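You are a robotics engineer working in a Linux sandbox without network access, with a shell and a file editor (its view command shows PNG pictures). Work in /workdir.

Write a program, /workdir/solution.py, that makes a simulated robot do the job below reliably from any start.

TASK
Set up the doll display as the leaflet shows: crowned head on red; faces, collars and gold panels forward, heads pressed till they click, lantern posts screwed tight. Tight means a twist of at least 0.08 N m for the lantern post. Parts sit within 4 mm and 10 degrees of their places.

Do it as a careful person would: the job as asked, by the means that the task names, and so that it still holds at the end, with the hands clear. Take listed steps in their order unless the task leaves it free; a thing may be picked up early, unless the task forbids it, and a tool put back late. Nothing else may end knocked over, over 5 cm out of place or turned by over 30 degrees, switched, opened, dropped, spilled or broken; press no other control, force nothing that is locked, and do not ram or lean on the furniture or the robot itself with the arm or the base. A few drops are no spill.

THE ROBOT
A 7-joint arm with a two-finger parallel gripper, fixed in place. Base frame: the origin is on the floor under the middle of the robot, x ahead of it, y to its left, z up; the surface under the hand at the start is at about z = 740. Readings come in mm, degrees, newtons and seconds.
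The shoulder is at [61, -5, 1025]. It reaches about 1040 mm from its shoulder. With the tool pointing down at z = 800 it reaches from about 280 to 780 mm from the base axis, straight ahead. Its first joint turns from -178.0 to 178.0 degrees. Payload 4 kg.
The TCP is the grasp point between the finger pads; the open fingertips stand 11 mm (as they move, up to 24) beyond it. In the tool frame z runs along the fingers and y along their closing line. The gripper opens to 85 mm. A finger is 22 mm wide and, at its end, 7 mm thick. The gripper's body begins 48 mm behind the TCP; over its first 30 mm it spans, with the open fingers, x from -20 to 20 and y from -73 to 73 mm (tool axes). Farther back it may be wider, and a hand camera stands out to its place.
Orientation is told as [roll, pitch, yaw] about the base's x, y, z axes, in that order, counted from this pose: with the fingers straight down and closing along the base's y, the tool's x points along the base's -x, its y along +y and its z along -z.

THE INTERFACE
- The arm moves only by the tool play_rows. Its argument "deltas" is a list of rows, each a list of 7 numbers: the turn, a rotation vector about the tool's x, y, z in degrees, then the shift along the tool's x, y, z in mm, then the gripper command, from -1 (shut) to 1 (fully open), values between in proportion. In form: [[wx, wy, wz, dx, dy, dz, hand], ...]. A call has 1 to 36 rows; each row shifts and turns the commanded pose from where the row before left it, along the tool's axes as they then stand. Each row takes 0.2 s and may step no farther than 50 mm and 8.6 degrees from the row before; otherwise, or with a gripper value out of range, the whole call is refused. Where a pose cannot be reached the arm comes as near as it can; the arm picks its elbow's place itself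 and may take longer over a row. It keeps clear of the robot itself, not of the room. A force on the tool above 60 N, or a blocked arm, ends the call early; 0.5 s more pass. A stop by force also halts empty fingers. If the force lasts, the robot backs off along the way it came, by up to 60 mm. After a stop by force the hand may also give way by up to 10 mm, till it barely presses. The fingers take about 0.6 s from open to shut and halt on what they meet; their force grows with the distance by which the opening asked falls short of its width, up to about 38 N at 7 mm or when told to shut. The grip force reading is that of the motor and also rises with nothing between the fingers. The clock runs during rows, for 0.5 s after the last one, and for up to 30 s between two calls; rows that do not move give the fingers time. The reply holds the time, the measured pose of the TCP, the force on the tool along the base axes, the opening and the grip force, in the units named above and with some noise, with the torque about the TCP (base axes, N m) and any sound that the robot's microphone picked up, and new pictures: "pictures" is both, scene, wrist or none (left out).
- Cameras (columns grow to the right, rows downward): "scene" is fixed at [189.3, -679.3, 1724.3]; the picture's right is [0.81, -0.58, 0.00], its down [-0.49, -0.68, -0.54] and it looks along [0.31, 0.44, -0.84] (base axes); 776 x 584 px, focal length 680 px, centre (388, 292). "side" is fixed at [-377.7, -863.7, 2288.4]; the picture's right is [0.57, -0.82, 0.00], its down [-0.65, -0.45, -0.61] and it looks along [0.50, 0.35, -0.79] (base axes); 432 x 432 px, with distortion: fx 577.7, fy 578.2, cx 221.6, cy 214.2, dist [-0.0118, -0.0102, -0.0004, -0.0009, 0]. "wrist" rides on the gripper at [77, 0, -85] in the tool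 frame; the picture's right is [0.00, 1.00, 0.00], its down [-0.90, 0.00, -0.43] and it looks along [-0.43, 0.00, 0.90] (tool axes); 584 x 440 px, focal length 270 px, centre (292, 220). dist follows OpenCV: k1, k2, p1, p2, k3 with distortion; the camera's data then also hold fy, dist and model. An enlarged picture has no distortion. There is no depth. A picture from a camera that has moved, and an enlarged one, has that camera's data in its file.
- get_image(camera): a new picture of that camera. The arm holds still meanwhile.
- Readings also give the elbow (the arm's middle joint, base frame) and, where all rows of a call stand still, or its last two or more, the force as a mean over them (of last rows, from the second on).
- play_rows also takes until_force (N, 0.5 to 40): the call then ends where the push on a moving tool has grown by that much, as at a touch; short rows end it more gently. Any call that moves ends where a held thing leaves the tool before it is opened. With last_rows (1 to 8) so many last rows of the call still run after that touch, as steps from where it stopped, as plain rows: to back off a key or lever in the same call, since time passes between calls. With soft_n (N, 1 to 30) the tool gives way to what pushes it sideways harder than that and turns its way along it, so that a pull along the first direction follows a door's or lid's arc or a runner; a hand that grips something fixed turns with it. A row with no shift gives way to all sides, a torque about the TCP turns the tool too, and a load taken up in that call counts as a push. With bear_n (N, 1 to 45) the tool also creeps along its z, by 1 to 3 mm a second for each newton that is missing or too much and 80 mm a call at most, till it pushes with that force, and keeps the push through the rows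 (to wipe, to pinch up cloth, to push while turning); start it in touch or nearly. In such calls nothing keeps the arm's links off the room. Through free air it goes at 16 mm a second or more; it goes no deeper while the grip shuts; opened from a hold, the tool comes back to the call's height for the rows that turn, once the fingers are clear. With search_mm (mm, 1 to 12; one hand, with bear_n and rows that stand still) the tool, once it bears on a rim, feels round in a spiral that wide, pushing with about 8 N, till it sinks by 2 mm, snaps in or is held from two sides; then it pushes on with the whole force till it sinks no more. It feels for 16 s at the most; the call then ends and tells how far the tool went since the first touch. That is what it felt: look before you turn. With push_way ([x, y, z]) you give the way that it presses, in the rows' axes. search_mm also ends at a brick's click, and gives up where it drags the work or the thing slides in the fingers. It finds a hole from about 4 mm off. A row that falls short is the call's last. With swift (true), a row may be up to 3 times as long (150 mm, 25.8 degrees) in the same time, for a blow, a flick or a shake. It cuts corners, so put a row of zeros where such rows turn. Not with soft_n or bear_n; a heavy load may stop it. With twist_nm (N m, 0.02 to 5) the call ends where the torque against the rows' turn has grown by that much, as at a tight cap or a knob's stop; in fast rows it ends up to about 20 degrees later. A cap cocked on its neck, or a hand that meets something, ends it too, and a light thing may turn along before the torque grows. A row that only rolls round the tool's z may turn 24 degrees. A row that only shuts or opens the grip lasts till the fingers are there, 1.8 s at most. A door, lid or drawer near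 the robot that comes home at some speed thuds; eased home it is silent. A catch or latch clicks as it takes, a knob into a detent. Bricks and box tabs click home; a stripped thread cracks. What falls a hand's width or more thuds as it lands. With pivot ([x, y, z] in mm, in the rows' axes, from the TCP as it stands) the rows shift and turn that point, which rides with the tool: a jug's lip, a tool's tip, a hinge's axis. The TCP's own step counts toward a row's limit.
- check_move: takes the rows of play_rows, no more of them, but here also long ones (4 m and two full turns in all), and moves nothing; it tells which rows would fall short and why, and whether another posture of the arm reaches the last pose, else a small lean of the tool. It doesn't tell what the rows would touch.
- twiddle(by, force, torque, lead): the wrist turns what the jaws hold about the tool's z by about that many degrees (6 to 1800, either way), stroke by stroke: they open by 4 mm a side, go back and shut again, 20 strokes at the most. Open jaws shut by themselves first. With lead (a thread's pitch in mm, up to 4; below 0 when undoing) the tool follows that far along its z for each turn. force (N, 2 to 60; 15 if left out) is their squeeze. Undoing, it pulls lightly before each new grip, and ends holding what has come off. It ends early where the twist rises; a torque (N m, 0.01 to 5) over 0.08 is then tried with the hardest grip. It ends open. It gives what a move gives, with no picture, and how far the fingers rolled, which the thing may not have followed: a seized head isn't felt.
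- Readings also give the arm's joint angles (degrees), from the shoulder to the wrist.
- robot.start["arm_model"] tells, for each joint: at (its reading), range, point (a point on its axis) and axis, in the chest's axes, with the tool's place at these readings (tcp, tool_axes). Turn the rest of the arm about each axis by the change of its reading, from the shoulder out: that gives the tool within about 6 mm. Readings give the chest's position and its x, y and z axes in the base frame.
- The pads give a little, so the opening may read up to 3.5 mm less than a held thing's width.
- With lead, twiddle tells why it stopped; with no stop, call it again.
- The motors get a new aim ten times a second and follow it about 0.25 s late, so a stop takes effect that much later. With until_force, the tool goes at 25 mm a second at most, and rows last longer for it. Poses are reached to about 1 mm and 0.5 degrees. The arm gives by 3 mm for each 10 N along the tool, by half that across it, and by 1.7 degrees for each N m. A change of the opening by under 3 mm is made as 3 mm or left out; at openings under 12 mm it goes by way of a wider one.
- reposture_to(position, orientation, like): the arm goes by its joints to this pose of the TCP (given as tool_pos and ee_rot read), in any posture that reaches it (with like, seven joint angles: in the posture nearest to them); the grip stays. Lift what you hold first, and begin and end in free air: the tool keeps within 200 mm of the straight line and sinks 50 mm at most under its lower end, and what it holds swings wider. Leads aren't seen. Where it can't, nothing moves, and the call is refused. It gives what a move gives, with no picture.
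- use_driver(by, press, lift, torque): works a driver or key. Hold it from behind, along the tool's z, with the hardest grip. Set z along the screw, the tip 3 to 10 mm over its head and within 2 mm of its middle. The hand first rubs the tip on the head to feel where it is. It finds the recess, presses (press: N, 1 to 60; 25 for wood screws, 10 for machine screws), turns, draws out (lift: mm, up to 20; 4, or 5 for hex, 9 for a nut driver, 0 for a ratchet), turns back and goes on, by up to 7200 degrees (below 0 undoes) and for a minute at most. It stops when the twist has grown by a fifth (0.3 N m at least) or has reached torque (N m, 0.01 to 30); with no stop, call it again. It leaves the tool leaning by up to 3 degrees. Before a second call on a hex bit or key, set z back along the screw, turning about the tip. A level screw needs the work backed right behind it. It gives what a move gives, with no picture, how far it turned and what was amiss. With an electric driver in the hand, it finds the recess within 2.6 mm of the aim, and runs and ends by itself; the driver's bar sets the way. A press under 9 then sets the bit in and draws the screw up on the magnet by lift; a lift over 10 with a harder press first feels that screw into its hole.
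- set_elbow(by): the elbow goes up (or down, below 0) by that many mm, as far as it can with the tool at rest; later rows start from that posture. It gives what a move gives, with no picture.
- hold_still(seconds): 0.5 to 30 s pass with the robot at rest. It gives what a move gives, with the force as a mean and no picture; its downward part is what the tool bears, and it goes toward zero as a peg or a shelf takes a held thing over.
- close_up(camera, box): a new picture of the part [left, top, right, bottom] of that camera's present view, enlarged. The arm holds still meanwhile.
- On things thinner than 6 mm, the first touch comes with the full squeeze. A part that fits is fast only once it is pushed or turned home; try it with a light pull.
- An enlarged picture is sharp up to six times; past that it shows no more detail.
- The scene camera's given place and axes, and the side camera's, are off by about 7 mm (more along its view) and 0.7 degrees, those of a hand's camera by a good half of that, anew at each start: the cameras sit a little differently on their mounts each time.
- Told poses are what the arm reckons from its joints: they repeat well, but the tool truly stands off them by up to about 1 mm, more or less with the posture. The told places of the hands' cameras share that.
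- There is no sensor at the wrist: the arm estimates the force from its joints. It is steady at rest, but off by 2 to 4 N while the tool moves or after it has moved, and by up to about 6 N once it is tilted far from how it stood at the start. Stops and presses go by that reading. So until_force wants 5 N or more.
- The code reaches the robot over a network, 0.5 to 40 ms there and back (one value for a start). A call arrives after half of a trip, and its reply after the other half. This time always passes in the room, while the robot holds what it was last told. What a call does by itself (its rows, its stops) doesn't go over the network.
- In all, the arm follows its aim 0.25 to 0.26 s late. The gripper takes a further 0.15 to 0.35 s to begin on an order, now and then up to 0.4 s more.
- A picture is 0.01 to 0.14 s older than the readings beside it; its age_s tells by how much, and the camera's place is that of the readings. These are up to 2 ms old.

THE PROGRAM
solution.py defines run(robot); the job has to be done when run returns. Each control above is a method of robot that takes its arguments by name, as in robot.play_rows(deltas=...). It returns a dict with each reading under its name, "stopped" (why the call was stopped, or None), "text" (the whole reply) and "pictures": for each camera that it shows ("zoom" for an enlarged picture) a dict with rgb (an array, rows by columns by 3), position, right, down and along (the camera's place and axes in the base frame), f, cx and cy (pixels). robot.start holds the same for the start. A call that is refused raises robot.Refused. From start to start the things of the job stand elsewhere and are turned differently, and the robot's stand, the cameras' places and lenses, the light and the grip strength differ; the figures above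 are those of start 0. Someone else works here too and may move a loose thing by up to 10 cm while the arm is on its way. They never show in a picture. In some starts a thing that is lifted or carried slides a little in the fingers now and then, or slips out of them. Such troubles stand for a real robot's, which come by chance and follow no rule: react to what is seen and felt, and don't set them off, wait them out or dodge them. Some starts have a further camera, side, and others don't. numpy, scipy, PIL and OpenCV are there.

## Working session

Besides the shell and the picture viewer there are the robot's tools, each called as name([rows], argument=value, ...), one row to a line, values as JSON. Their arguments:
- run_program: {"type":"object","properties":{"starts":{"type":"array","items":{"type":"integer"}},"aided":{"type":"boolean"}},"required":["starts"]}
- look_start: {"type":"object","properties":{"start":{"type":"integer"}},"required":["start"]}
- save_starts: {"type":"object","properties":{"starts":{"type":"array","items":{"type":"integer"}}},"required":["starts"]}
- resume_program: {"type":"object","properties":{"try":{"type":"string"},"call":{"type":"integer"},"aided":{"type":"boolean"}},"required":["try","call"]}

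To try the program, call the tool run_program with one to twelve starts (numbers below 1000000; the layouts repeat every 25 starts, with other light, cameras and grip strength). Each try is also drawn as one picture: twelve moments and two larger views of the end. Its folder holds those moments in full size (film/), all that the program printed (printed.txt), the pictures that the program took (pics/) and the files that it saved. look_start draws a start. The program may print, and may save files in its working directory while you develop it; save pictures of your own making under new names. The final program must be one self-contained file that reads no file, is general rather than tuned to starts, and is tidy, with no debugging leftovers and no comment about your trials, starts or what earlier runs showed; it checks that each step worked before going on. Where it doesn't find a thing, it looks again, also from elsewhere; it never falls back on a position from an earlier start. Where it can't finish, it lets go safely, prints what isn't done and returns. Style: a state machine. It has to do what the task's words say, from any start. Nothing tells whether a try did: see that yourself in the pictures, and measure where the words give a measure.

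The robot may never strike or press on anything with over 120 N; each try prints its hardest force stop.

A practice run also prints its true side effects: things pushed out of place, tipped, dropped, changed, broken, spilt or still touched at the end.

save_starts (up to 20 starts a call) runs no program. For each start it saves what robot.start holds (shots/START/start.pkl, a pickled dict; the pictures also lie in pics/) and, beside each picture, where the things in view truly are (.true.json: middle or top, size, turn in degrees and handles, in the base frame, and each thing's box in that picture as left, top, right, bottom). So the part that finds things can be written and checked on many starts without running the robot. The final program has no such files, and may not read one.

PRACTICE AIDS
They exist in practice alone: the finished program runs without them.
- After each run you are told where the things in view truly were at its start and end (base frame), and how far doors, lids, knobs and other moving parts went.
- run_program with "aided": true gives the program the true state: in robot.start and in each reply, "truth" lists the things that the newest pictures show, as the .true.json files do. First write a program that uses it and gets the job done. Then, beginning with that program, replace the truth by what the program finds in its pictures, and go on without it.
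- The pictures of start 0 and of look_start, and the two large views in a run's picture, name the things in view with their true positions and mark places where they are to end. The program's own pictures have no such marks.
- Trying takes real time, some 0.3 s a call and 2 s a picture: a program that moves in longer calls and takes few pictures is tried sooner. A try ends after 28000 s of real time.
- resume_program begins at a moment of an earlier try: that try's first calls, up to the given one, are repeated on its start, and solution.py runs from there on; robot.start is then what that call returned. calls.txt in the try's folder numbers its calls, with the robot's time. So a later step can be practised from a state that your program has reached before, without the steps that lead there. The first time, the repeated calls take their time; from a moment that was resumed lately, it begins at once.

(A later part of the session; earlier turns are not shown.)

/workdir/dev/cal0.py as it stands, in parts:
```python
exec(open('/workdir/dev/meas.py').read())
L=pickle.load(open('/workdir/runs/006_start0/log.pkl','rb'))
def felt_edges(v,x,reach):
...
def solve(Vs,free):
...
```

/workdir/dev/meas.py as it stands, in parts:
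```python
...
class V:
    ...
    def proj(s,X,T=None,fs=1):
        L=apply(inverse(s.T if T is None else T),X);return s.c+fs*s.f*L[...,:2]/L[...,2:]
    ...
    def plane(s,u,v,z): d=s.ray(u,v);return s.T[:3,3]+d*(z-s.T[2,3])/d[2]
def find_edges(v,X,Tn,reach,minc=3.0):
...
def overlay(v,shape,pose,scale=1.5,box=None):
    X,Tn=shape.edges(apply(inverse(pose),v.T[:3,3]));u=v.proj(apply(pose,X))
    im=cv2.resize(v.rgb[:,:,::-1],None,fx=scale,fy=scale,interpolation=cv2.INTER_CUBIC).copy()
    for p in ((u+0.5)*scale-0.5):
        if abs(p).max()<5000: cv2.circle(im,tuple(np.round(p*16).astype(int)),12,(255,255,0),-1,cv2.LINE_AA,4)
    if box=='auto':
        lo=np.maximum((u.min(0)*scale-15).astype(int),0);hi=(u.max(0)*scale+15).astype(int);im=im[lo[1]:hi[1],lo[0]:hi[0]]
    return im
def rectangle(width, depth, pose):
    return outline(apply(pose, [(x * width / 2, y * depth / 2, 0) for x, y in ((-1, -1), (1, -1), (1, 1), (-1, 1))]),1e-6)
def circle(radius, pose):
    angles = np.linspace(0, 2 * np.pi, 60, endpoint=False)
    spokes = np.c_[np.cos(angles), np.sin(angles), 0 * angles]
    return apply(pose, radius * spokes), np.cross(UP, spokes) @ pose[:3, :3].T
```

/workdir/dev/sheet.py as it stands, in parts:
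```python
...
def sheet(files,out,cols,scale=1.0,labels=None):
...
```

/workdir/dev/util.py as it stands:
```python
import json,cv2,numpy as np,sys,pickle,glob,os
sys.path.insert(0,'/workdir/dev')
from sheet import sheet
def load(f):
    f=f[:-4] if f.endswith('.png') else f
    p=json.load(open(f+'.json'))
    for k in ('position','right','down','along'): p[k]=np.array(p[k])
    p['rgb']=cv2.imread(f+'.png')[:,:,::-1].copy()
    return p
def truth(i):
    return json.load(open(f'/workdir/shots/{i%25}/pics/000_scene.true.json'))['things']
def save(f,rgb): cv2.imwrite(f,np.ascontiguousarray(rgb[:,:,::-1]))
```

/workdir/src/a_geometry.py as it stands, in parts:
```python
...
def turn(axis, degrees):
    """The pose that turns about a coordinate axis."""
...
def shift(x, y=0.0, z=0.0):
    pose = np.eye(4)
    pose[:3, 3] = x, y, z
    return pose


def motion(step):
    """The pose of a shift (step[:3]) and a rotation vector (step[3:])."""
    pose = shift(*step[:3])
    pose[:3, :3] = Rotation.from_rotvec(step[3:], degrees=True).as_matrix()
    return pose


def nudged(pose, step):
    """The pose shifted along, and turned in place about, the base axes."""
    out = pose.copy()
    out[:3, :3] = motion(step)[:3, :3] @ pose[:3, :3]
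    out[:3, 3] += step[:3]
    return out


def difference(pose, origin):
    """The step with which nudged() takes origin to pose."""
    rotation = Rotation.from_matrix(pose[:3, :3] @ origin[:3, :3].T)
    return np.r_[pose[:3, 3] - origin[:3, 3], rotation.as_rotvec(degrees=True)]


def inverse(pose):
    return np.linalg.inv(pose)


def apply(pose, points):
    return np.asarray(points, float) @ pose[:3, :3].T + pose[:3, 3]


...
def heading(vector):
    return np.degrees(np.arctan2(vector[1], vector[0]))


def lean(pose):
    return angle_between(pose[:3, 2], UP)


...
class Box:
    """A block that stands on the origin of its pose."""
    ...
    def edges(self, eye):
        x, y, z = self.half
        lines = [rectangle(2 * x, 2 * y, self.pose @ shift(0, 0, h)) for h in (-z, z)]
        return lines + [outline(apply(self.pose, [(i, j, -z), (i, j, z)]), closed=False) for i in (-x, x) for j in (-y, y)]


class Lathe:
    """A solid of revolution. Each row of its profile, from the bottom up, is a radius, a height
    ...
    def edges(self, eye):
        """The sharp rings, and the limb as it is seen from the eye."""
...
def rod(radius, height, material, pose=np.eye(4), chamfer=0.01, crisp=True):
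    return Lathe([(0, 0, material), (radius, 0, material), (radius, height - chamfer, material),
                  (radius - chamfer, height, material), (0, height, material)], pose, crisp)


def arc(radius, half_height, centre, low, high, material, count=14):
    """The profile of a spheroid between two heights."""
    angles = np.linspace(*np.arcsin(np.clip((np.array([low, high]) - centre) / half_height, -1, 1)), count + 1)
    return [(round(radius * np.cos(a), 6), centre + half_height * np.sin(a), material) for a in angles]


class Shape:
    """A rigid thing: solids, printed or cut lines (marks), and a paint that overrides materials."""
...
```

View /workdir/tmp/a.png

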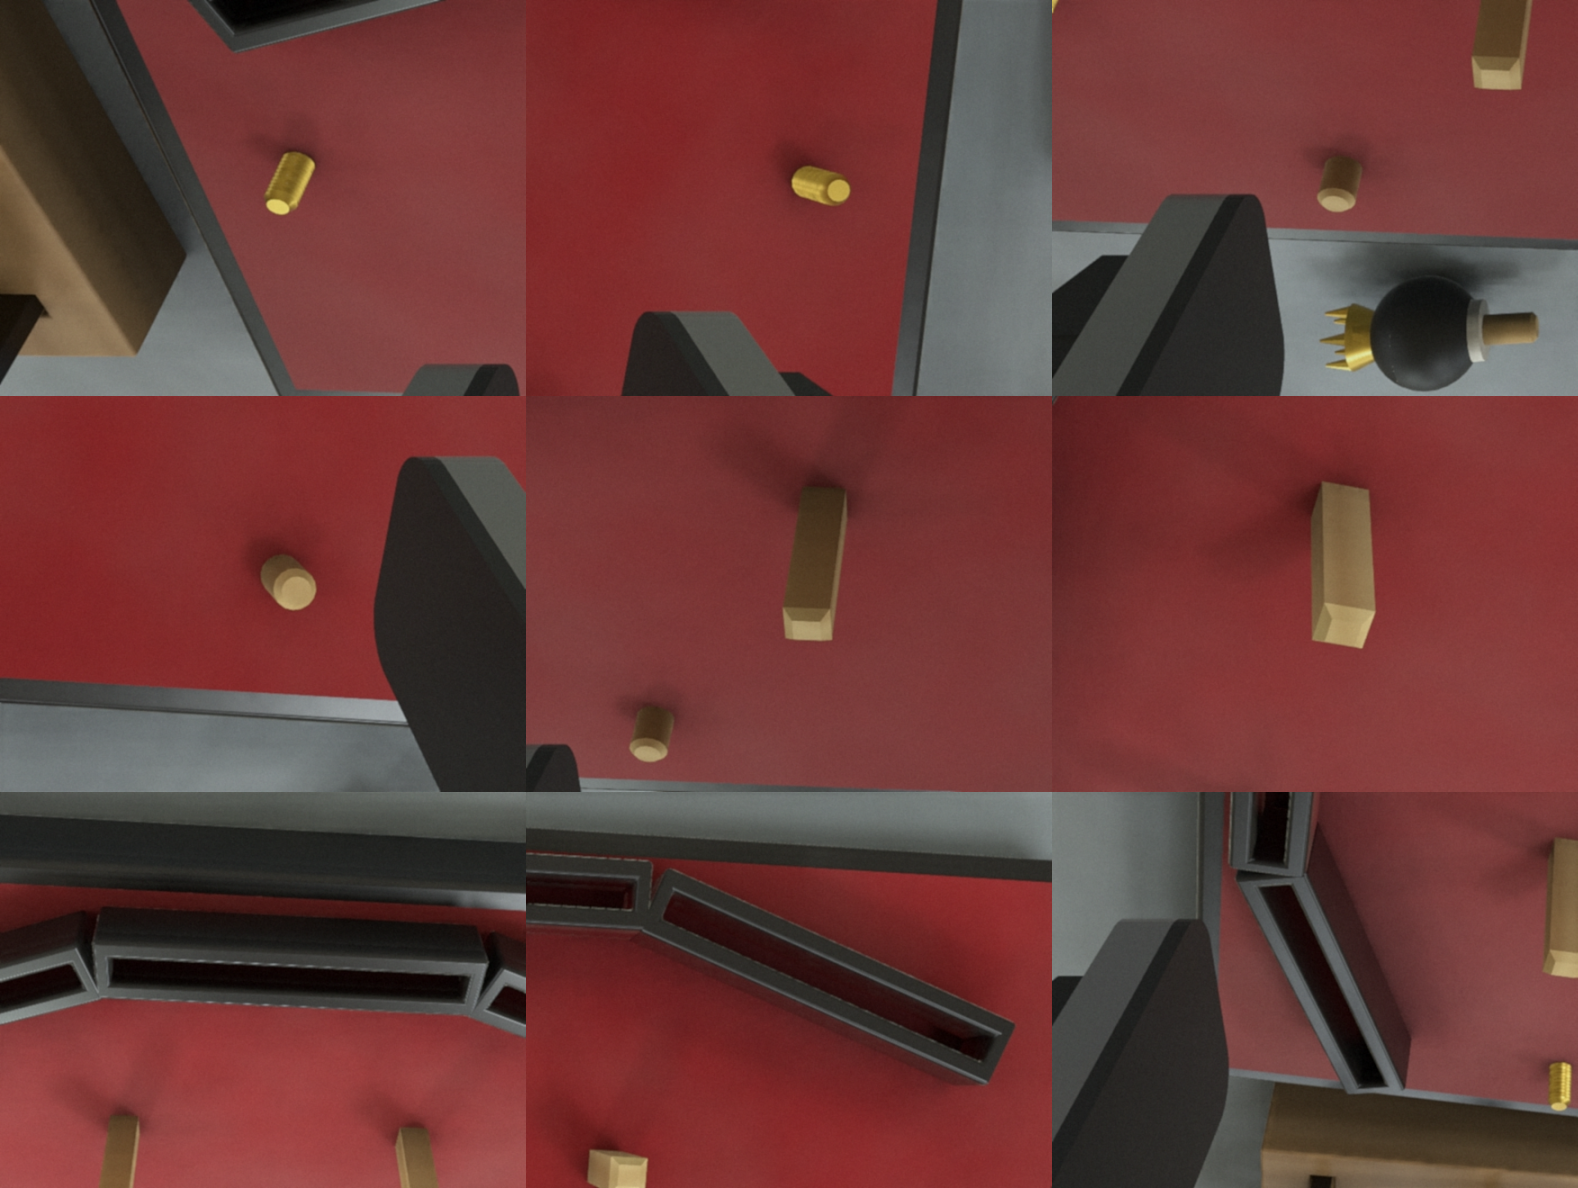

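```bash
cd /workdir && cat > dev/bundle.py <<'E'
exec(open('/workdir/dev/meas.py').read())
from scipy.spatial import cKDTree
CAL=motion(np.array([-3.42,3.6,-8.6,0.16,-0.32,0]))
L6=pickle.load(open('/workdir/runs/006_start0/log.pkl','rb'))
L7=pickle.load(open('/workdir/runs/007_start0/log.pkl','rb'))
def views(L,*tags):
    out=[]
    for l in L:
        if l['tag'] in tags:
            v=V(l['pic']);v.T=v.T0=v.told@CAL;v.key=tuple(np.round(v.told[:3,3]/5));out.append(v)
    return out
def bundle(make,P,pose,Vs,fixed=(),reaches=(14,10,7,5,3,3,2,2),pose_sig=(50,50,50,1e-3,1e-3,50),vsig=0.6,minc=3,psig=3):
    names=[k for k in P if k not in fixed];keys=sorted({v.key for v in Vs});off={k:np.zeros(3) for k in keys}
    P0=dict(P);pose0=pose.copy()
    n=len(names);N=n+6+3*len(keys)
    for reach in reaches:
        sh=make(**P);pert=[make(**{**P,k:P[k]+0.02}) for k in names]
        H=np.zeros((N,N));g=np.zeros(N);rs=[]
        for v in Vs:
            v.T=nudged(v.T0,np.r_[off[v.key],0,0,0]);eye=apply(inverse(pose),v.T[:3,3])
            X,Tn=sh.edges(eye);Xw=apply(pose,X);front=apply(inverse(v.T),Xw)[:,2]>30
            ok,u,nn,b=find_edges(v,Xw,Tn@pose[:3,:3].T,reach,minc);ok&=front
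            if ok.sum()<5: continue
            X,Xw,u,nn=X[ok],Xw[ok],u[ok],nn[ok];p=v.proj(Xw);r=np.sum((u-p)*nn,1);J=np.zeros((len(r),N))
            for i,s in enumerate(pert):
                Y=np.vstack([l[0] for l in s.marks+[l for so in s.solids if so.crisp for l in so.edges(eye)]]);d,j=cKDTree(Y).query(X)
                J[:,i]=np.where(d<0.1,np.sum((v.proj(apply(pose,Y[j]))-p)*nn,1)/0.02,0)
            for i in range(6):
                J[:,n+i]=np.sum((v.proj(apply(nudged(pose,np.eye(6)[i]*.01),X))-p)*nn,1)/.01
            k=n+6+3*keys.index(v.key);J[:,k:k+3]=-J[:,n:n+3]
            w=1/(1+(r/(reach/4))**2)**2/4
            H+=J.T@(J*w[:,None]);g+=J.T@(w*r);rs.append(r)
        pr=np.r_[[1/psig**2]*n,1/np.array(pose_sig)**2,[1/vsig**2]*(3*len(keys))]
        x=np.r_[[P[k]-P0[k] for k in names],difference(pose,pose0),np.concatenate([off[k] for k in keys])]
        d=np.linalg.solve(H+np.diag(pr),g-pr*x)
        for i,k in enumerate(names): P[k]+=d[i]
        pose=nudged(pose,d[n:n+6])
        for i,k in enumerate(keys): off[k]+=d[n+6+3*i:n+9+3*i]
    print({k:round(float(x),2) for k,x in P.items()});print('pose',pose[:3,3],'yaw',round(heading(pose[:3,0]),2),'lean',round(lean(pose),2),'med res',np.median(abs(np.concatenate(rs))).round(2),'offs',np.array(list(off.values())).std(0))
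    return make(**P),pose
E
cat > dev/m_plinth.py <<'E'
exec(open('/workdir/dev/bundle.py').read())
def make(fw,fd,sx,sy,sh,sr,sc,dx,dy,dh,dr,dc,px,py,ph,pw,pt,ps,cy,wx,wy,wa,rh,rl,rw,il,iw):
    so=[];m=[rectangle(fw,fd,np.eye(4))]
    for s in(-1,1):
        so+=[rod(sr,sh,'gold',shift(s*sx,sy),sc),rod(dr,dh,'wood',shift(s*dx,dy),dc),Box((pw,pw,ps),'wood',shift(s*px,py))]
        m+=[rectangle(pt,pt,shift(s*px,py,ph))]
    for T in (shift(0,cy),shift(wx,wy)@turn('z',-wa),shift(-wx,wy)@turn('z',wa)):
        so+=[Box((rl,rw,rh),'black',T)];m+=[rectangle(il,iw,T@shift(0,0,rh))]
    return Shape(so,m)
P=dict(fw=308.4,fd=168.4,sx=130,sy=-10,sh=12,sr=3,sc=1,dx=80,dy=-60,dh=10,dr=3.8,dc=1,px=40,py=6,ph=32,pw=8,pt=5.5,ps=29,cy=70,wx=85,wy=53,wa=22,rh=16,rl=91,rw=15,il=83,iw=7)
pose=shift(560.2,-23.5,764.5)@turn('z',-93.5)
Vs=views(L6,'plinthz')+views(L7,'calz')
s,pose=bundle(make,P,pose,Vs,fixed=('sr','sc','dr','dc','pw','pt','ps','il','iw'),reaches=(6,5,4,3,2,2))
Hs=views(L7,'stud','dowel','peg','slot')
s,pose=bundle(make,P,pose,Vs+Hs,reaches=(6,5,4,3,2,2))
sheet([overlay(Hs[i],s,pose,1) for i in (0,10,12,4,23,6,17,25,21)],'tmp/a.png',3,1)
E
python3 dev/m_plinth.py
```

```text
{'fw': 308.88, 'fd': 168.7, 'sx': 130.02, 'sy': -10.16, 'sh': 10.41, 'sr': 3.0, 'sc': 1.0, 'dx': 81.84, 'dy': -60.33, 'dh': 10.1, 'dr': 3.8, 'dc': 1.0, 'px': 40.76, 'py': 6.89, 'ph': 30.1, 'pw': 8.0, 'pt': 5.5, 'ps': 29.0, 'cy': 70.72, 'wx': 85.68, 'wy': 52.92, 'wa': 21.83, 'rh': 15.61, 'rl': 90.85, 'rw': 13.89, 'il': 83.0, 'iw': 7.0}
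pose [560.09 -23.48 764.16] yaw -93.52 lean 0.0 med res 0.69 offs [0.17 0.22 0.17]
{'fw': 308.37, 'fd': 168.43, 'sx': 129.96, 'sy': -10.13, 'sh': 10.05, 'sr': 2.75, 'sc': 0.88, 'dx': 81.9, 'dy': -60.21, 'dh': 9.6, 'dr': 3.99, 'dc': 0.65, 'px': 41.12, 'py': 7.19, 'ph': 30.56, 'pw': 7.44, 'pt': 6.64, 'ps': 29.36, 'cy': 70.92, 'wx': 85.88, 'wy': 52.92, 'wa': 21.62, 'rh': 15.39, 'rl': 90.6, 'rw': 13.62, 'il': 82.81, 'iw': 7.4}
pose [560.07 -23.47 764.58] yaw -93.55 lean 0.0 med res 0.57 offs [0.11 0.15 0.21]
```

View /workdir/tmp/a.png

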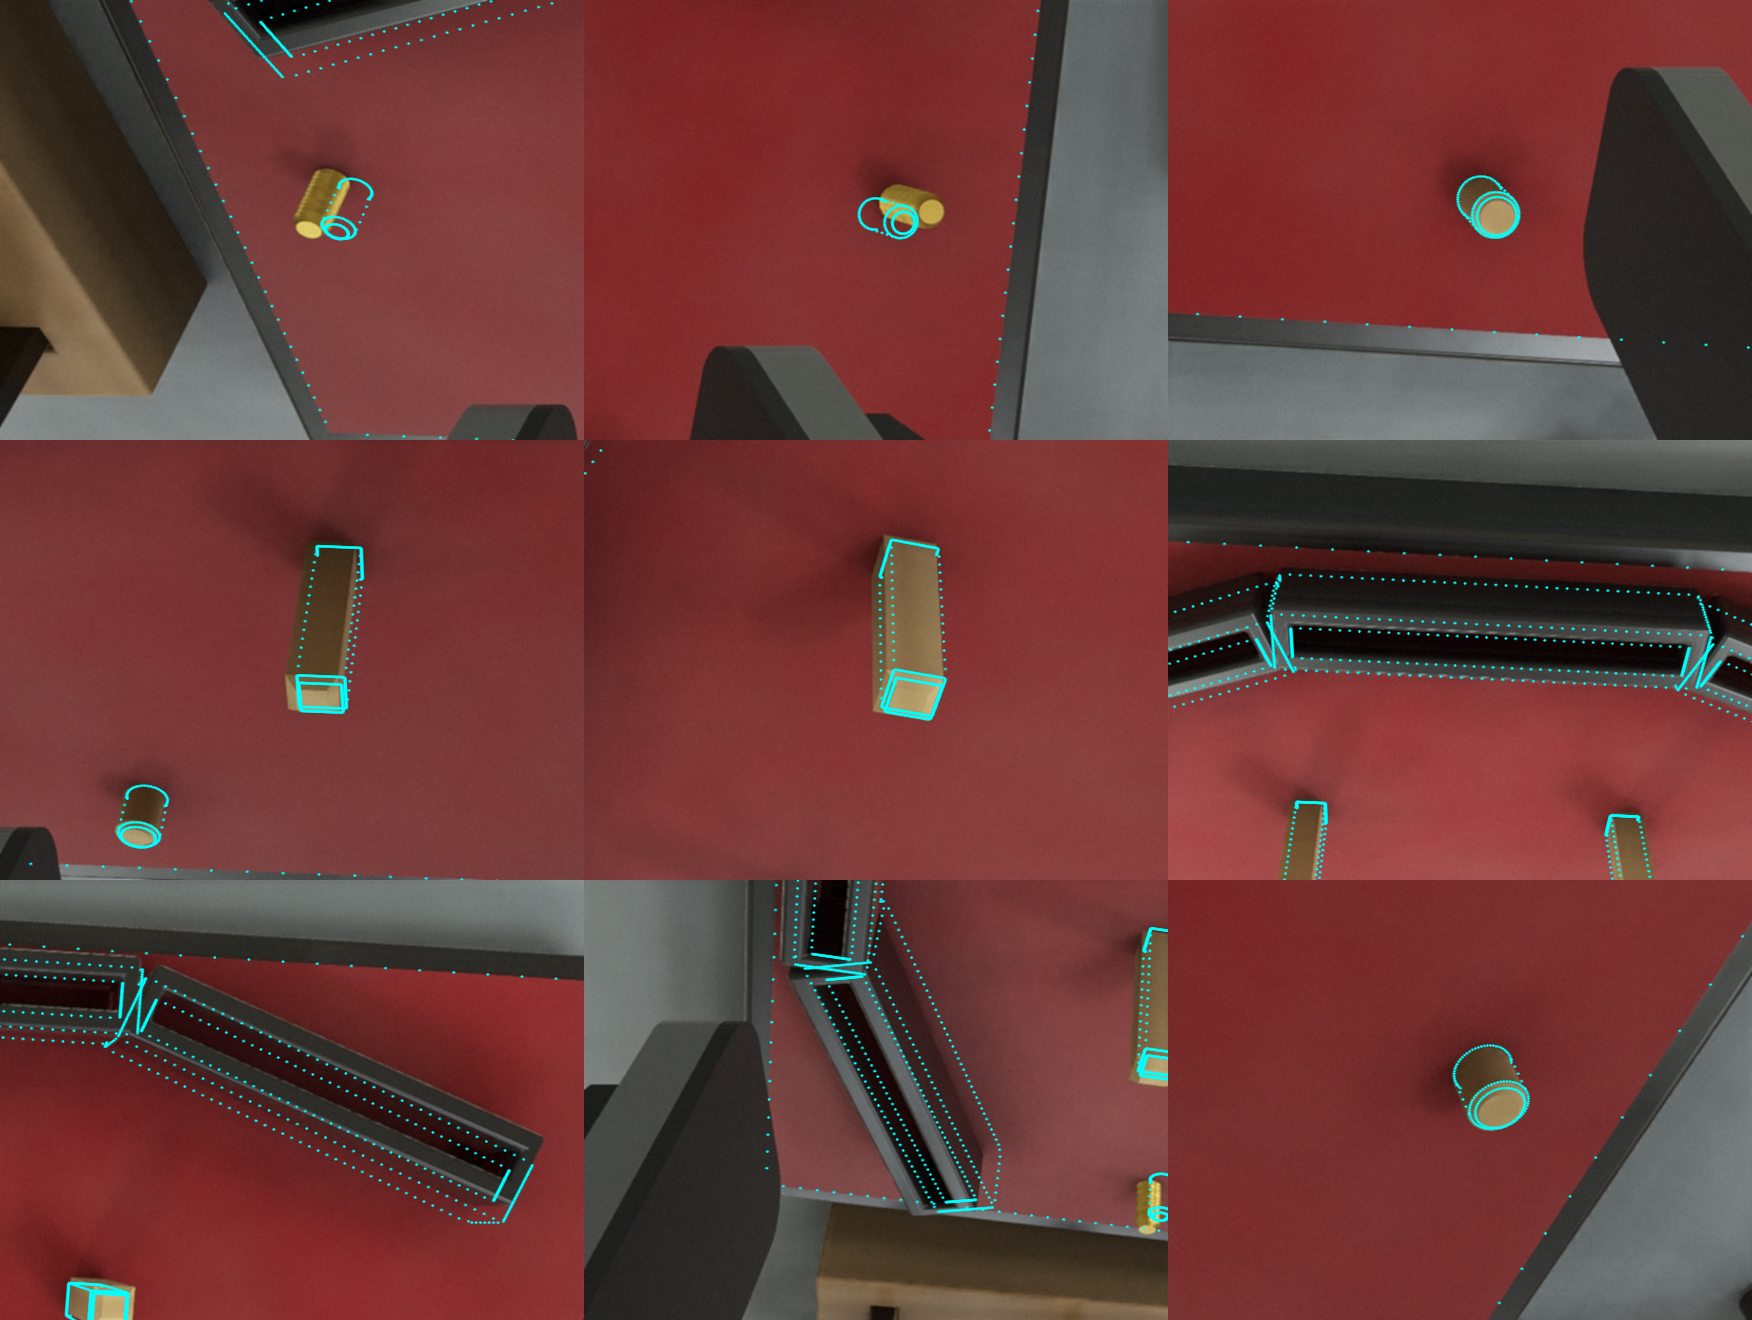

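```bash
cd /workdir && sed -i 's/^P=dict.*/P=dict(fw=308.4,fd=168.4,sx=134,sy=-8,sh=11.5,sr=3,sc=1,dx=82,dy=-60,dh=9.5,dr=4,dc=1,px=42,py=8,ph=31.5,pw=8,pt=5.5,ps=28.5,cy=72,wx=86.5,wy=56,wa=20.5,rh=15.5,rl=90,rw=14,il=83,iw=7)/' dev/m_plinth.py && sed -i "s/^sheet(.*/sheet([overlay(Hs[i],s,pose,1) for i in (0,10,4,23,17,25)],'tmp\/a.png',3,1)/" dev/m_plinth.py && python3 dev/m_plinth.py
```

```text
{'fw': 307.47, 'fd': 168.0, 'sx': 132.78, 'sy': -8.16, 'sh': 11.2, 'sr': 3.0, 'sc': 1.0, 'dx': 81.77, 'dy': -60.09, 'dh': 9.36, 'dr': 4.0, 'dc': 1.0, 'px': 41.93, 'py': 7.9, 'ph': 32.59, 'pw': 8.0, 'pt': 5.5, 'ps': 28.5, 'cy': 72.23, 'wx': 87.33, 'wy': 56.0, 'wa': 20.04, 'rh': 14.53, 'rl': 90.14, 'rw': 15.91, 'il': 83.0, 'iw': 7.0}
pose [560.12 -23.46 765.55] yaw -93.54 lean 0.0 med res 0.47 offs [0.16 0.22 0.18]
{'fw': 308.1, 'fd': 168.32, 'sx': 132.94, 'sy': -8.15, 'sh': 11.46, 'sr': 2.92, 'sc': 0.85, 'dx': 81.9, 'dy': -60.25, 'dh': 9.04, 'dr': 4.01, 'dc': 0.52, 'px': 41.98, 'py': 7.89, 'ph': 33.26, 'pw': 8.37, 'pt': 5.9, 'ps': 29.96, 'cy': 72.06, 'wx': 87.74, 'wy': 56.02, 'wa': 19.99, 'rh': 15.25, 'rl': 89.78, 'rw': 15.95, 'il': 82.75, 'iw': 6.5}
pose [560.1  -23.45 764.89] yaw -93.55 lean 0.0 med res 0.41 offs [0.13 0.17 0.11]
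```

View /workdir/tmp/a.png

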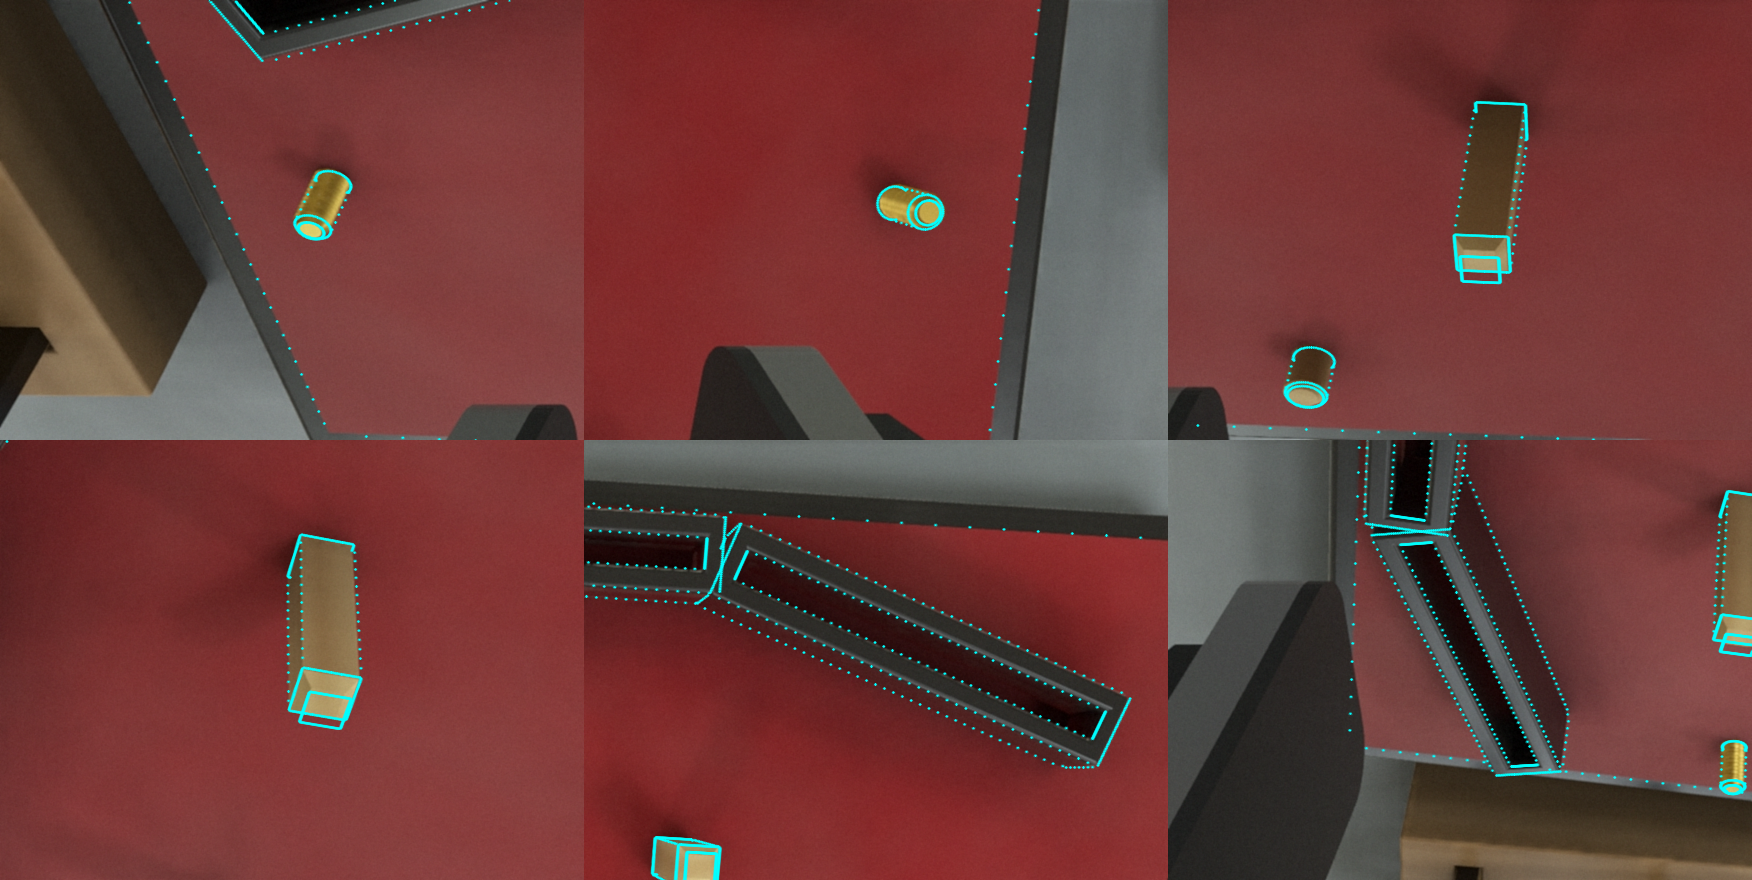

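```bash
cd /workdir
python3 - <<'E'
exec(open('/workdir/dev/bundle.py').read())
g=lambda t:[l['pic']['rgb'][:,:,::-1] for l in L7 if l['tag']==t]
sheet(g('crown')[1:]+g('cap')+g('post')+g('rack')+g('block')[1:]+g('green')[1:]+g('mat')[2:4]+g('red')+g('blue')[1:2],'tmp/a.png',4,0.75)
E
```

```text
(no output)
```

View /workdir/tmp/a.png

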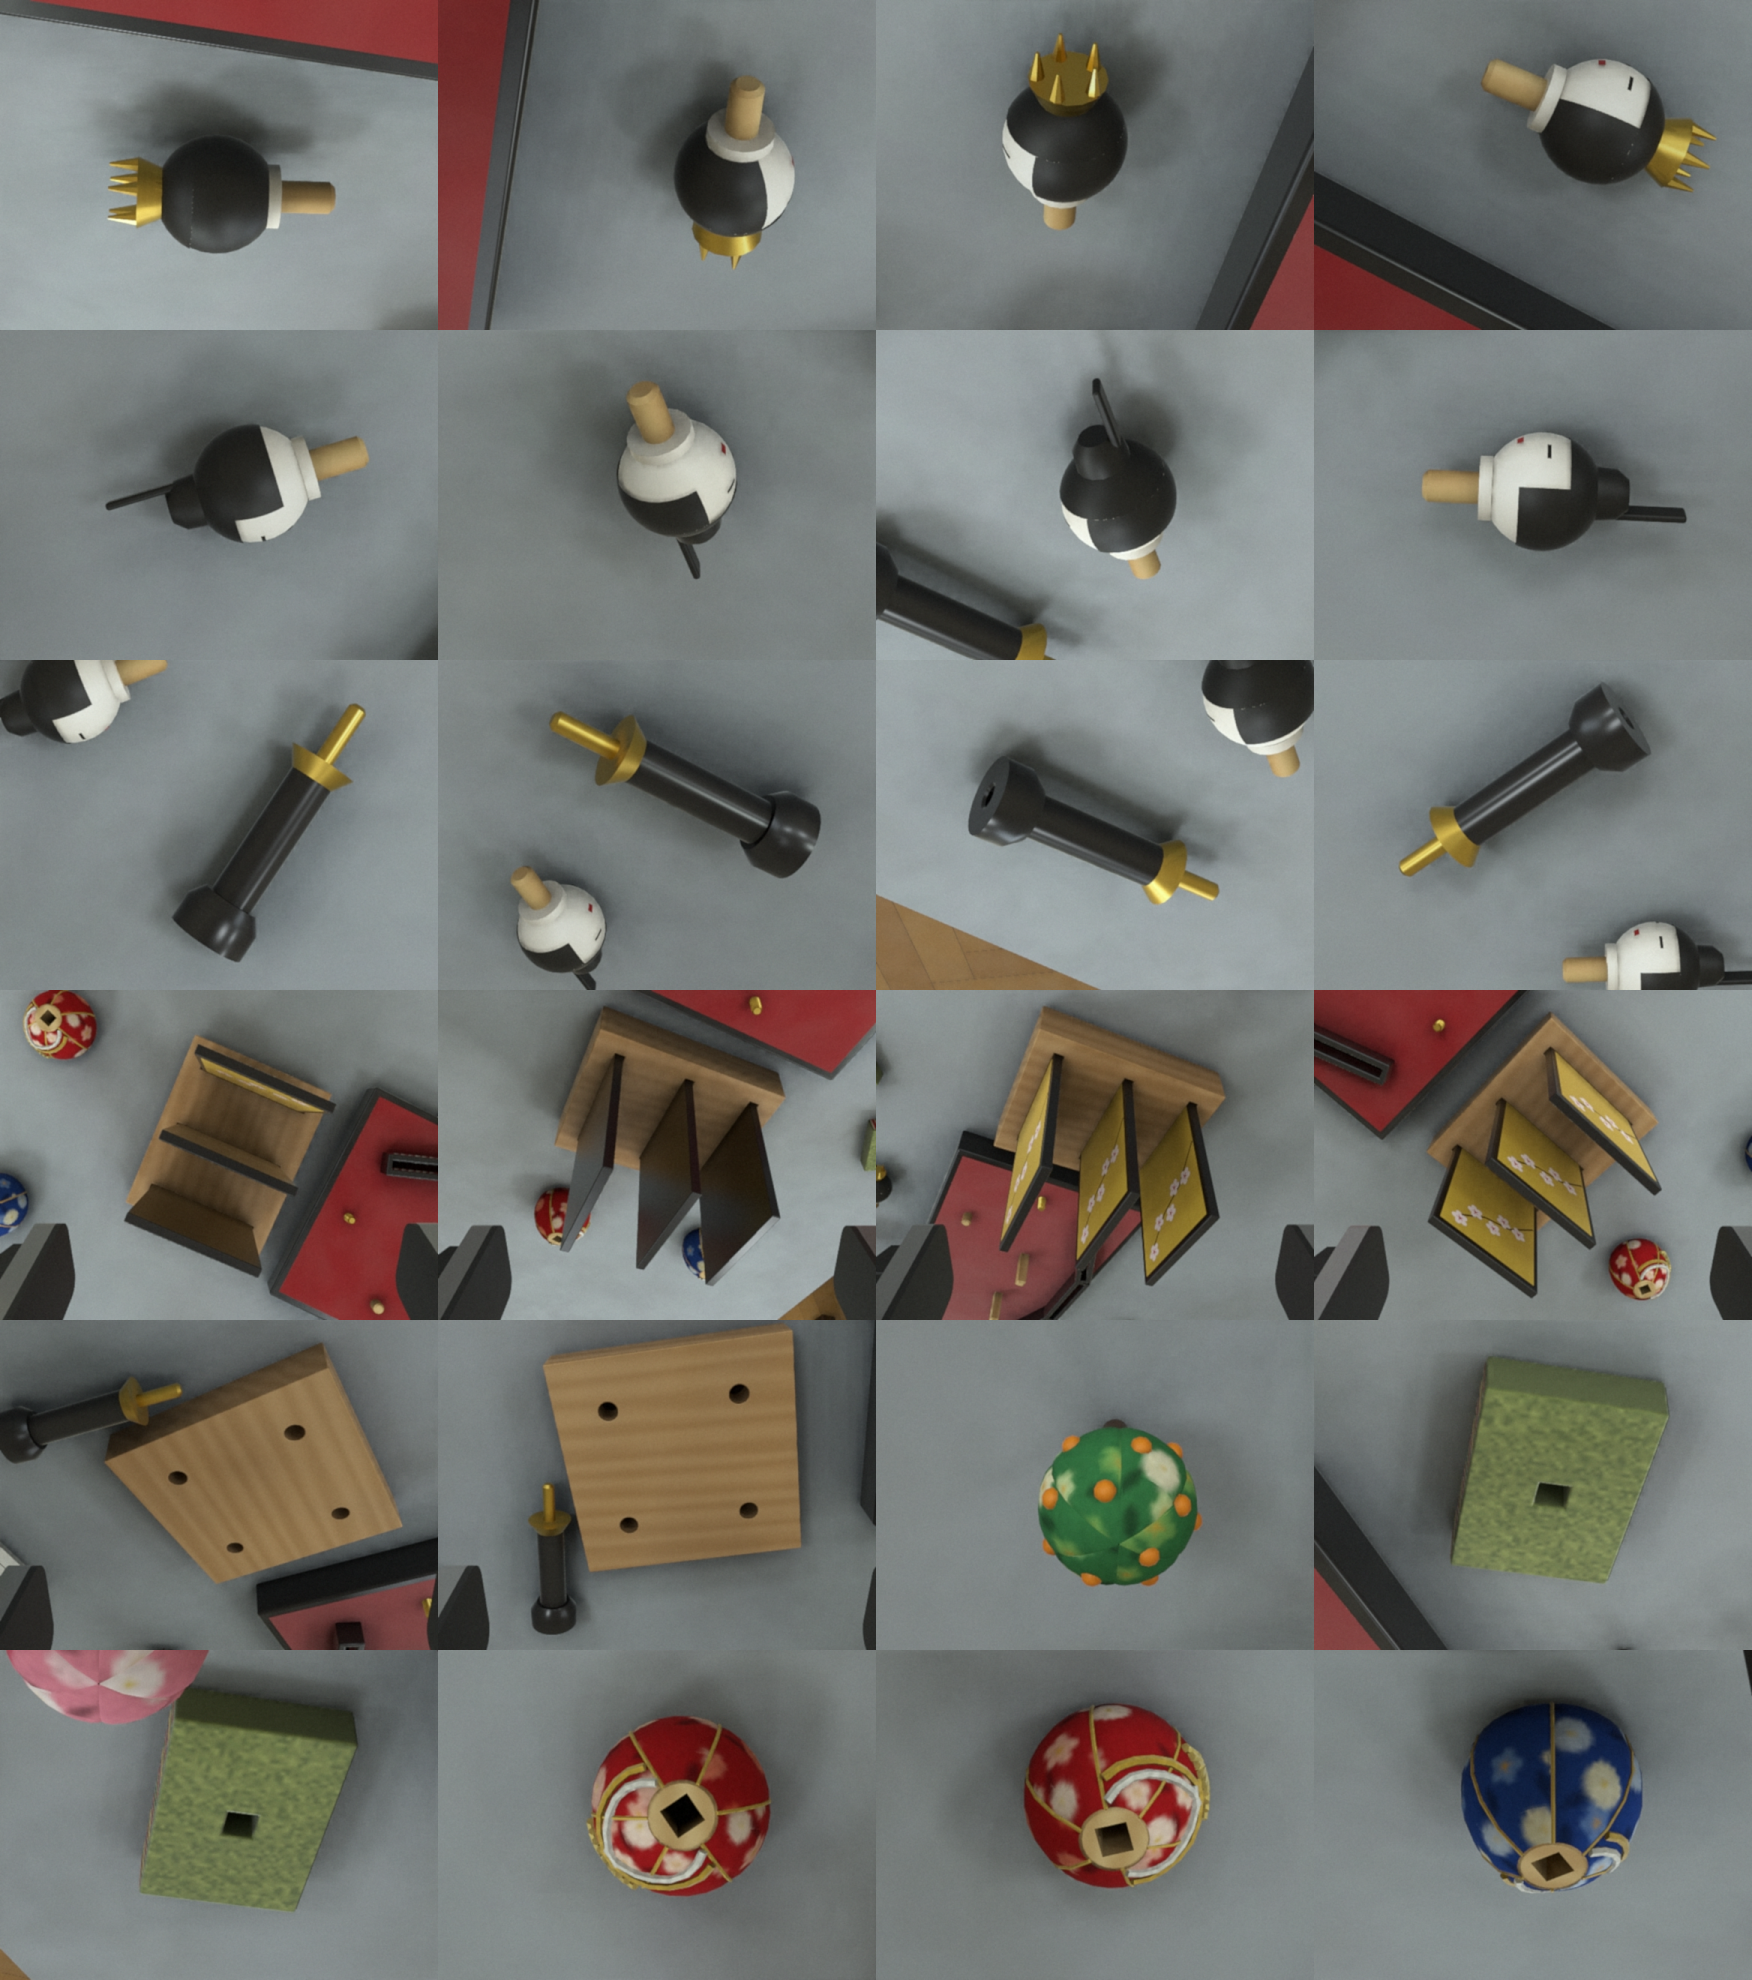

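```bash
cd /workdir && cat > dev/m_parts.py <<'E'
exec(open('/workdir/dev/bundle.py').read())
import sys
def V5(*n):
    out=[]
    for k in n:
        v=V(load('/workdir/runs/005_start0/pics/%03d_zoom'%k));v.T=v.T0=v.told@CAL;v.key=tuple(np.round(v.told[:3,3]/5));out.append(v)
    return out
def at(x,y,yaw=0,z=740.7): return shift(x-0.8,y+1.5,z)@turn('z',yaw)
ims=[]
def show(Vs,s,pose,idx): 
    for i in idx:
        im=overlay(Vs[i],s,pose,1.5,'auto');k=380/max(im.shape[:2]);ims.append(cv2.resize(im,None,fx=k,fy=k,interpolation=cv2.INTER_AREA))
R=(16,12,8,6,4,3,2,2)
w=sys.argv[1:]
if 'tub' in w:
    def make(r0,r1,h,c1,c2,cd): return Shape([Lathe([(0,0,'w'),(r0,0,'w'),(r1,h,'w'),(0,h,'w')])],[circle(c1,shift(0,0,h)),circle(c2,shift(0,0,h-cd))])
    Vs=views(L7,'tub')+views(L6,'tub')+V5(2);s,p=bundle(make,dict(r0=15.5,r1=17,h=26,c1=5.2,c2=4.2,cd=1),at(470,-246),Vs,reaches=R);show(Vs,s,p,(0,1,5))
if 'mat' in w:
    def make(a,b,h,hw): return Shape([Box((a,b,h),'m')],[rectangle(hw,hw,shift(0,0,h))])
    Vs=views(L7,'mat')+views(L6,'mat')+V5(4);s,p=bundle(make,dict(a=70,b=48,h=14,hw=9),at(399,-148,-124),Vs,reaches=R);show(Vs,s,p,(1,2))
if 'pink' in w:
    def make(r,hh,c,tr): return Shape([rod(tr,34,'w'),Lathe(arc(r,hh,c,c-hh,c+hh,'p',20))])
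    Vs=views(L7,'pink')+views(L6,'tree')+V5(7);s,p=bundle(make,dict(r=20,hh=20,c=50,tr=4),at(413,-52),Vs,reaches=R);show(Vs,s,p,(1,5))
if 'globe' in w:
    def make(r,hh,h,c1,c2): return Shape([Lathe([(0,0,'w')]+arc(r,hh,h/2,0,h,'p')+[(0,h,'w')])],[circle(c1,shift(0,0,h)),circle(c2,shift(0,0,h-1))])
    Vs=views(L6,'globe')+V5(11);s,p=bundle(make,dict(r=21,hh=21,h=34,c1=4.4,c2=3.4),at(341,-32),Vs,reaches=R,pose_sig=(50,50,.3,1e-3,1e-3,1));show(Vs,s,p,(0,1))
if 'blue' in w:
    def make(r,hu,hl,c,h,tr,hw,hb): return Shape([Lathe([(0,0,'w')]+arc(r,hl,c,0,c,'p',5)[:-1]+arc(r,hu,c,c,hb,'p')+[(0,hb,'w')]),rod(tr,h-hb+1,'w',shift(0,0,hb-1))],[rectangle(hw,hw,shift(0,0,h))])
    Vs=views(L7,'blue')+views(L6,'body')[:1]+V5(29,31);s,p=bundle(make,dict(r=26,hu=27,hl=24,c=16,h=43,tr=9,hw=9,hb=41.5),at(461,368,-108),Vs,reaches=R,pose_sig=(50,50,.3,1e-3,1e-3,5));show(Vs,s,p,(0,1,2,4))
def lying(x,y,yaw,z,half): return shift(x,y,z)@turn('z',yaw)@turn('y',90)@shift(0,0,-half)
def axis_from(v,a,b,z):
    A,B=v.plane(*a,z),v.plane(*b,z);return shift(*A)@turn('z',heading(B-A))@turn('y',90)
if 'post' in w:
    def make(rf,h1,r2,h2,rs,h3,rc,h4,rp,h5): return Shape([Lathe([(0,0,'b'),(rf,0,'b'),(rf,h1,'b'),(r2,h2,'b'),(rs,h2,'b'),(rs,h3,'g'),(rc,h4,'g'),(rp,h4,'g'),(rp,h5-.8,'g'),(rp-.8,h5,'g'),(0,h5,'g')])])
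    Vs=views(L7,'post')+V5(14);p=axis_from(Vs[-1],(459,160),(123,180),753)
    s,p=bundle(make,dict(rf=12.5,h1=9,r2=9,h2=14,rs=7.5,h3=60,rc=11,h4=66,rp=3,h5=84),p,Vs,reaches=R,pose_sig=(50,50,5,5,5,50));show(Vs,s,p,(0,1,2,4))
for n,k,a,b in (('crown',9,(258,163),(467,150)),('cap',16,(825-584,175),(965-584,270))):
  if n in w:
    def make(r,hh,c,rn,hn,rp,lp,r1,r2,h1,h2): return Shape([Lathe([(0,-lp,'w'),(rp-.8,-lp,'w'),(rp,-lp+1,'w'),(rp,0,'w'),(0,0,'w')]),rod(rn,hn,'w'),Lathe(arc(r,hh,c,c-hh,c+hh,'p',20)),Lathe([(0,h1,'g'),(r1,h1,'g'),(r2,h2,'g'),(0,h2,'g')])])
    Vs=views(L7,n)+V5(k);p=axis_from(Vs[-1],a,b,755)
    s,p=bundle(make,dict(r=14.5,hh=14.5,c=15.5,rn=8,hn=3,rp=4,lp=13,r1=6,r2=8.5 if n=='crown' else 5.5,h1=28.5,h2=35),p,Vs,reaches=R,pose_sig=(50,50,5,5,5,50));show(Vs,s,p,(1,2,-1));print(p.round(3))
if 'block' in w:
    def make(a,b,h,hx,hy,hr): return Shape([Box((a,b,h),'m')],[circle(hr,shift(i*hx,j*hy,h)) for i in(-1,1) for j in(-1,1)])
    Vs=views(L7,'block')+V5(21);v=Vs[-1]
    print([v.plane(*u,760).round(1) for u in ((171,11),(503,10),(453,322),(188,320),(246,94),(419,94),(399,263),(246,263))])
    c=np.mean([v.plane(*u,760) for u in ((246,94),(419,94),(399,263),(246,263))],0)
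    s,p=bundle(make,dict(a=110,b=110,h=20,hx=32,hy=32,hr=4.5),shift(c[0],c[1],740.7),Vs,reaches=R,pose_sig=(50,50,.3,1e-3,1e-3,5));show(Vs,s,p,(1,2))
if 'rack' in w:
    def make(a,b,h,pw,pt,ph,sp): return Shape([Box((a,b,h),'m')]+[Box((pw,pt,ph),'b',shift(0,i*sp,4)) for i in(-1,0,1)])
    Vs=views(L7,'rack')+V5(27)
    s,p=bundle(make,dict(a=104,b=136,h=24,pw=82,pt=6,ph=125,sp=50),at(574,214,-91),Vs,reaches=R,pose_sig=(50,50,.3,1e-3,1e-3,5));show(Vs,s,p,(0,1,3))
sheet(ims,'/workdir/tmp/a.png',5)
E
python3 dev/m_parts.py tub mat pink globe blue post crown cap block rack
```

```text
{'r0': 14.02, 'r1': 17.0, 'h': 25.98, 'c1': 5.28, 'c2': 4.22, 'cd': -1.01}
pose [ 469.63 -244.7   740.39] yaw -0.08 lean 0.0 med res 0.25 offs [0.24 0.18 0.09]
{'a': 69.43, 'b': 47.4, 'h': 13.48, 'hw': 8.81}
pose [ 398.5  -146.52  741.07] yaw -124.53 lean 0.0 med res 0.42 offs [0.15 0.22 0.27]
{'r': 19.94, 'hh': 20.02, 'c': 49.05, 'tr': 3.9}
pose [412.24 -50.23 741.09] yaw -0.14 lean 0.0 med res 0.29 offs [0.34 0.08 0.12]
{'r': 20.93, 'hh': 20.94, 'h': 33.83, 'c1': 4.43, 'c2': 3.36}
pose [339.95 -30.39 740.69] yaw 0.0 lean 0.0 med res 0.19 offs [0.02 0.2  0.  ]
{'r': 25.82, 'hu': 30.91, 'hl': 23.1, 'c': 13.92, 'h': 43.46, 'tr': 9.33, 'hw': 8.53, 'hb': 43.91}
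pose [460.68 369.76 740.5 ] yaw -107.51 lean 0.0 med res 0.38 offs [0.33 0.34 0.27]
{'rf': 12.32, 'h1': 7.5, 'r2': 9.15, 'h2': 13.71, 'rs': 6.68, 'h3': 57.94, 'rc': 10.8, 'h4': 64.02, 'rp': 2.85, 'h5': 83.61}
pose [ 369.05 -406.02  753.1 ] yaw 93.06 lean 91.27 med res 0.34 offs [0.2  0.06 0.12]
{'r': 14.67, 'hh': 14.93, 'c': 15.63, 'rn': 8.0, 'hn': 3.16, 'rp': 3.97, 'lp': 13.79, 'r1': 6.23, 'r2': 8.74, 'h1': 29.09, 'h2': 35.17}
pose [423.05  41.69 754.55] yaw 94.41 lean 88.53 med res 0.35 offs [0.21 0.16 0.09]
[[ -0.    -1.    -0.07 423.05]
 [  0.03  -0.07   1.    41.69]
 [ -1.     0.     0.03 754.55]
 [  0.     0.     0.     1.  ]]
{'r': 14.62, 'hh': 14.83, 'c': 16.02, 'rn': 7.89, 'hn': 3.68, 'rp': 4.03, 'lp': 12.74, 'r1': 7.03, 'r2': 5.33, 'h1': 29.02, 'h2': 35.91}
pose [ 436.18 -455.74  755.01] yaw -122.48 lean 91.56 med res 0.43 offs [0.27 0.32 0.14]
[[  -0.01   -0.85    0.53  436.18]
 [  -0.02    0.53    0.85 -455.74]
 [  -1.      0.     -0.03  755.01]
 [   0.      0.      0.      1.  ]]
[array([ 539.3, -332.6,  760. ]), array([ 539.7, -223.8,  760. ]), array([ 649.2, -223.1,  760. ]), array([ 648.5, -332.7,  760. ]), array([ 564., -308.,  760.]), array([ 564.3, -248. ,  760. ]), array([ 624.3, -248.1,  760. ]), array([ 624.3, -308.4,  760. ])]
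{'a': 109.75, 'b': 109.83, 'h': 19.28, 'hx': 29.98, 'hy': 30.01, 'hr': 4.45}
pose [ 593.82 -278.37  740.64] yaw -0.07 lean 0.0 med res 0.13 offs [0.26 0.12 0.57]
{'a': 106.6, 'b': 136.28, 'h': 25.65, 'pw': 81.65, 'pt': 5.81, 'ph': 123.7, 'sp': 50.08}
pose [573.7  215.92 740.75] yaw -90.8 lean 0.0 med res 0.33 offs [0.22 0.06 0.39]
```

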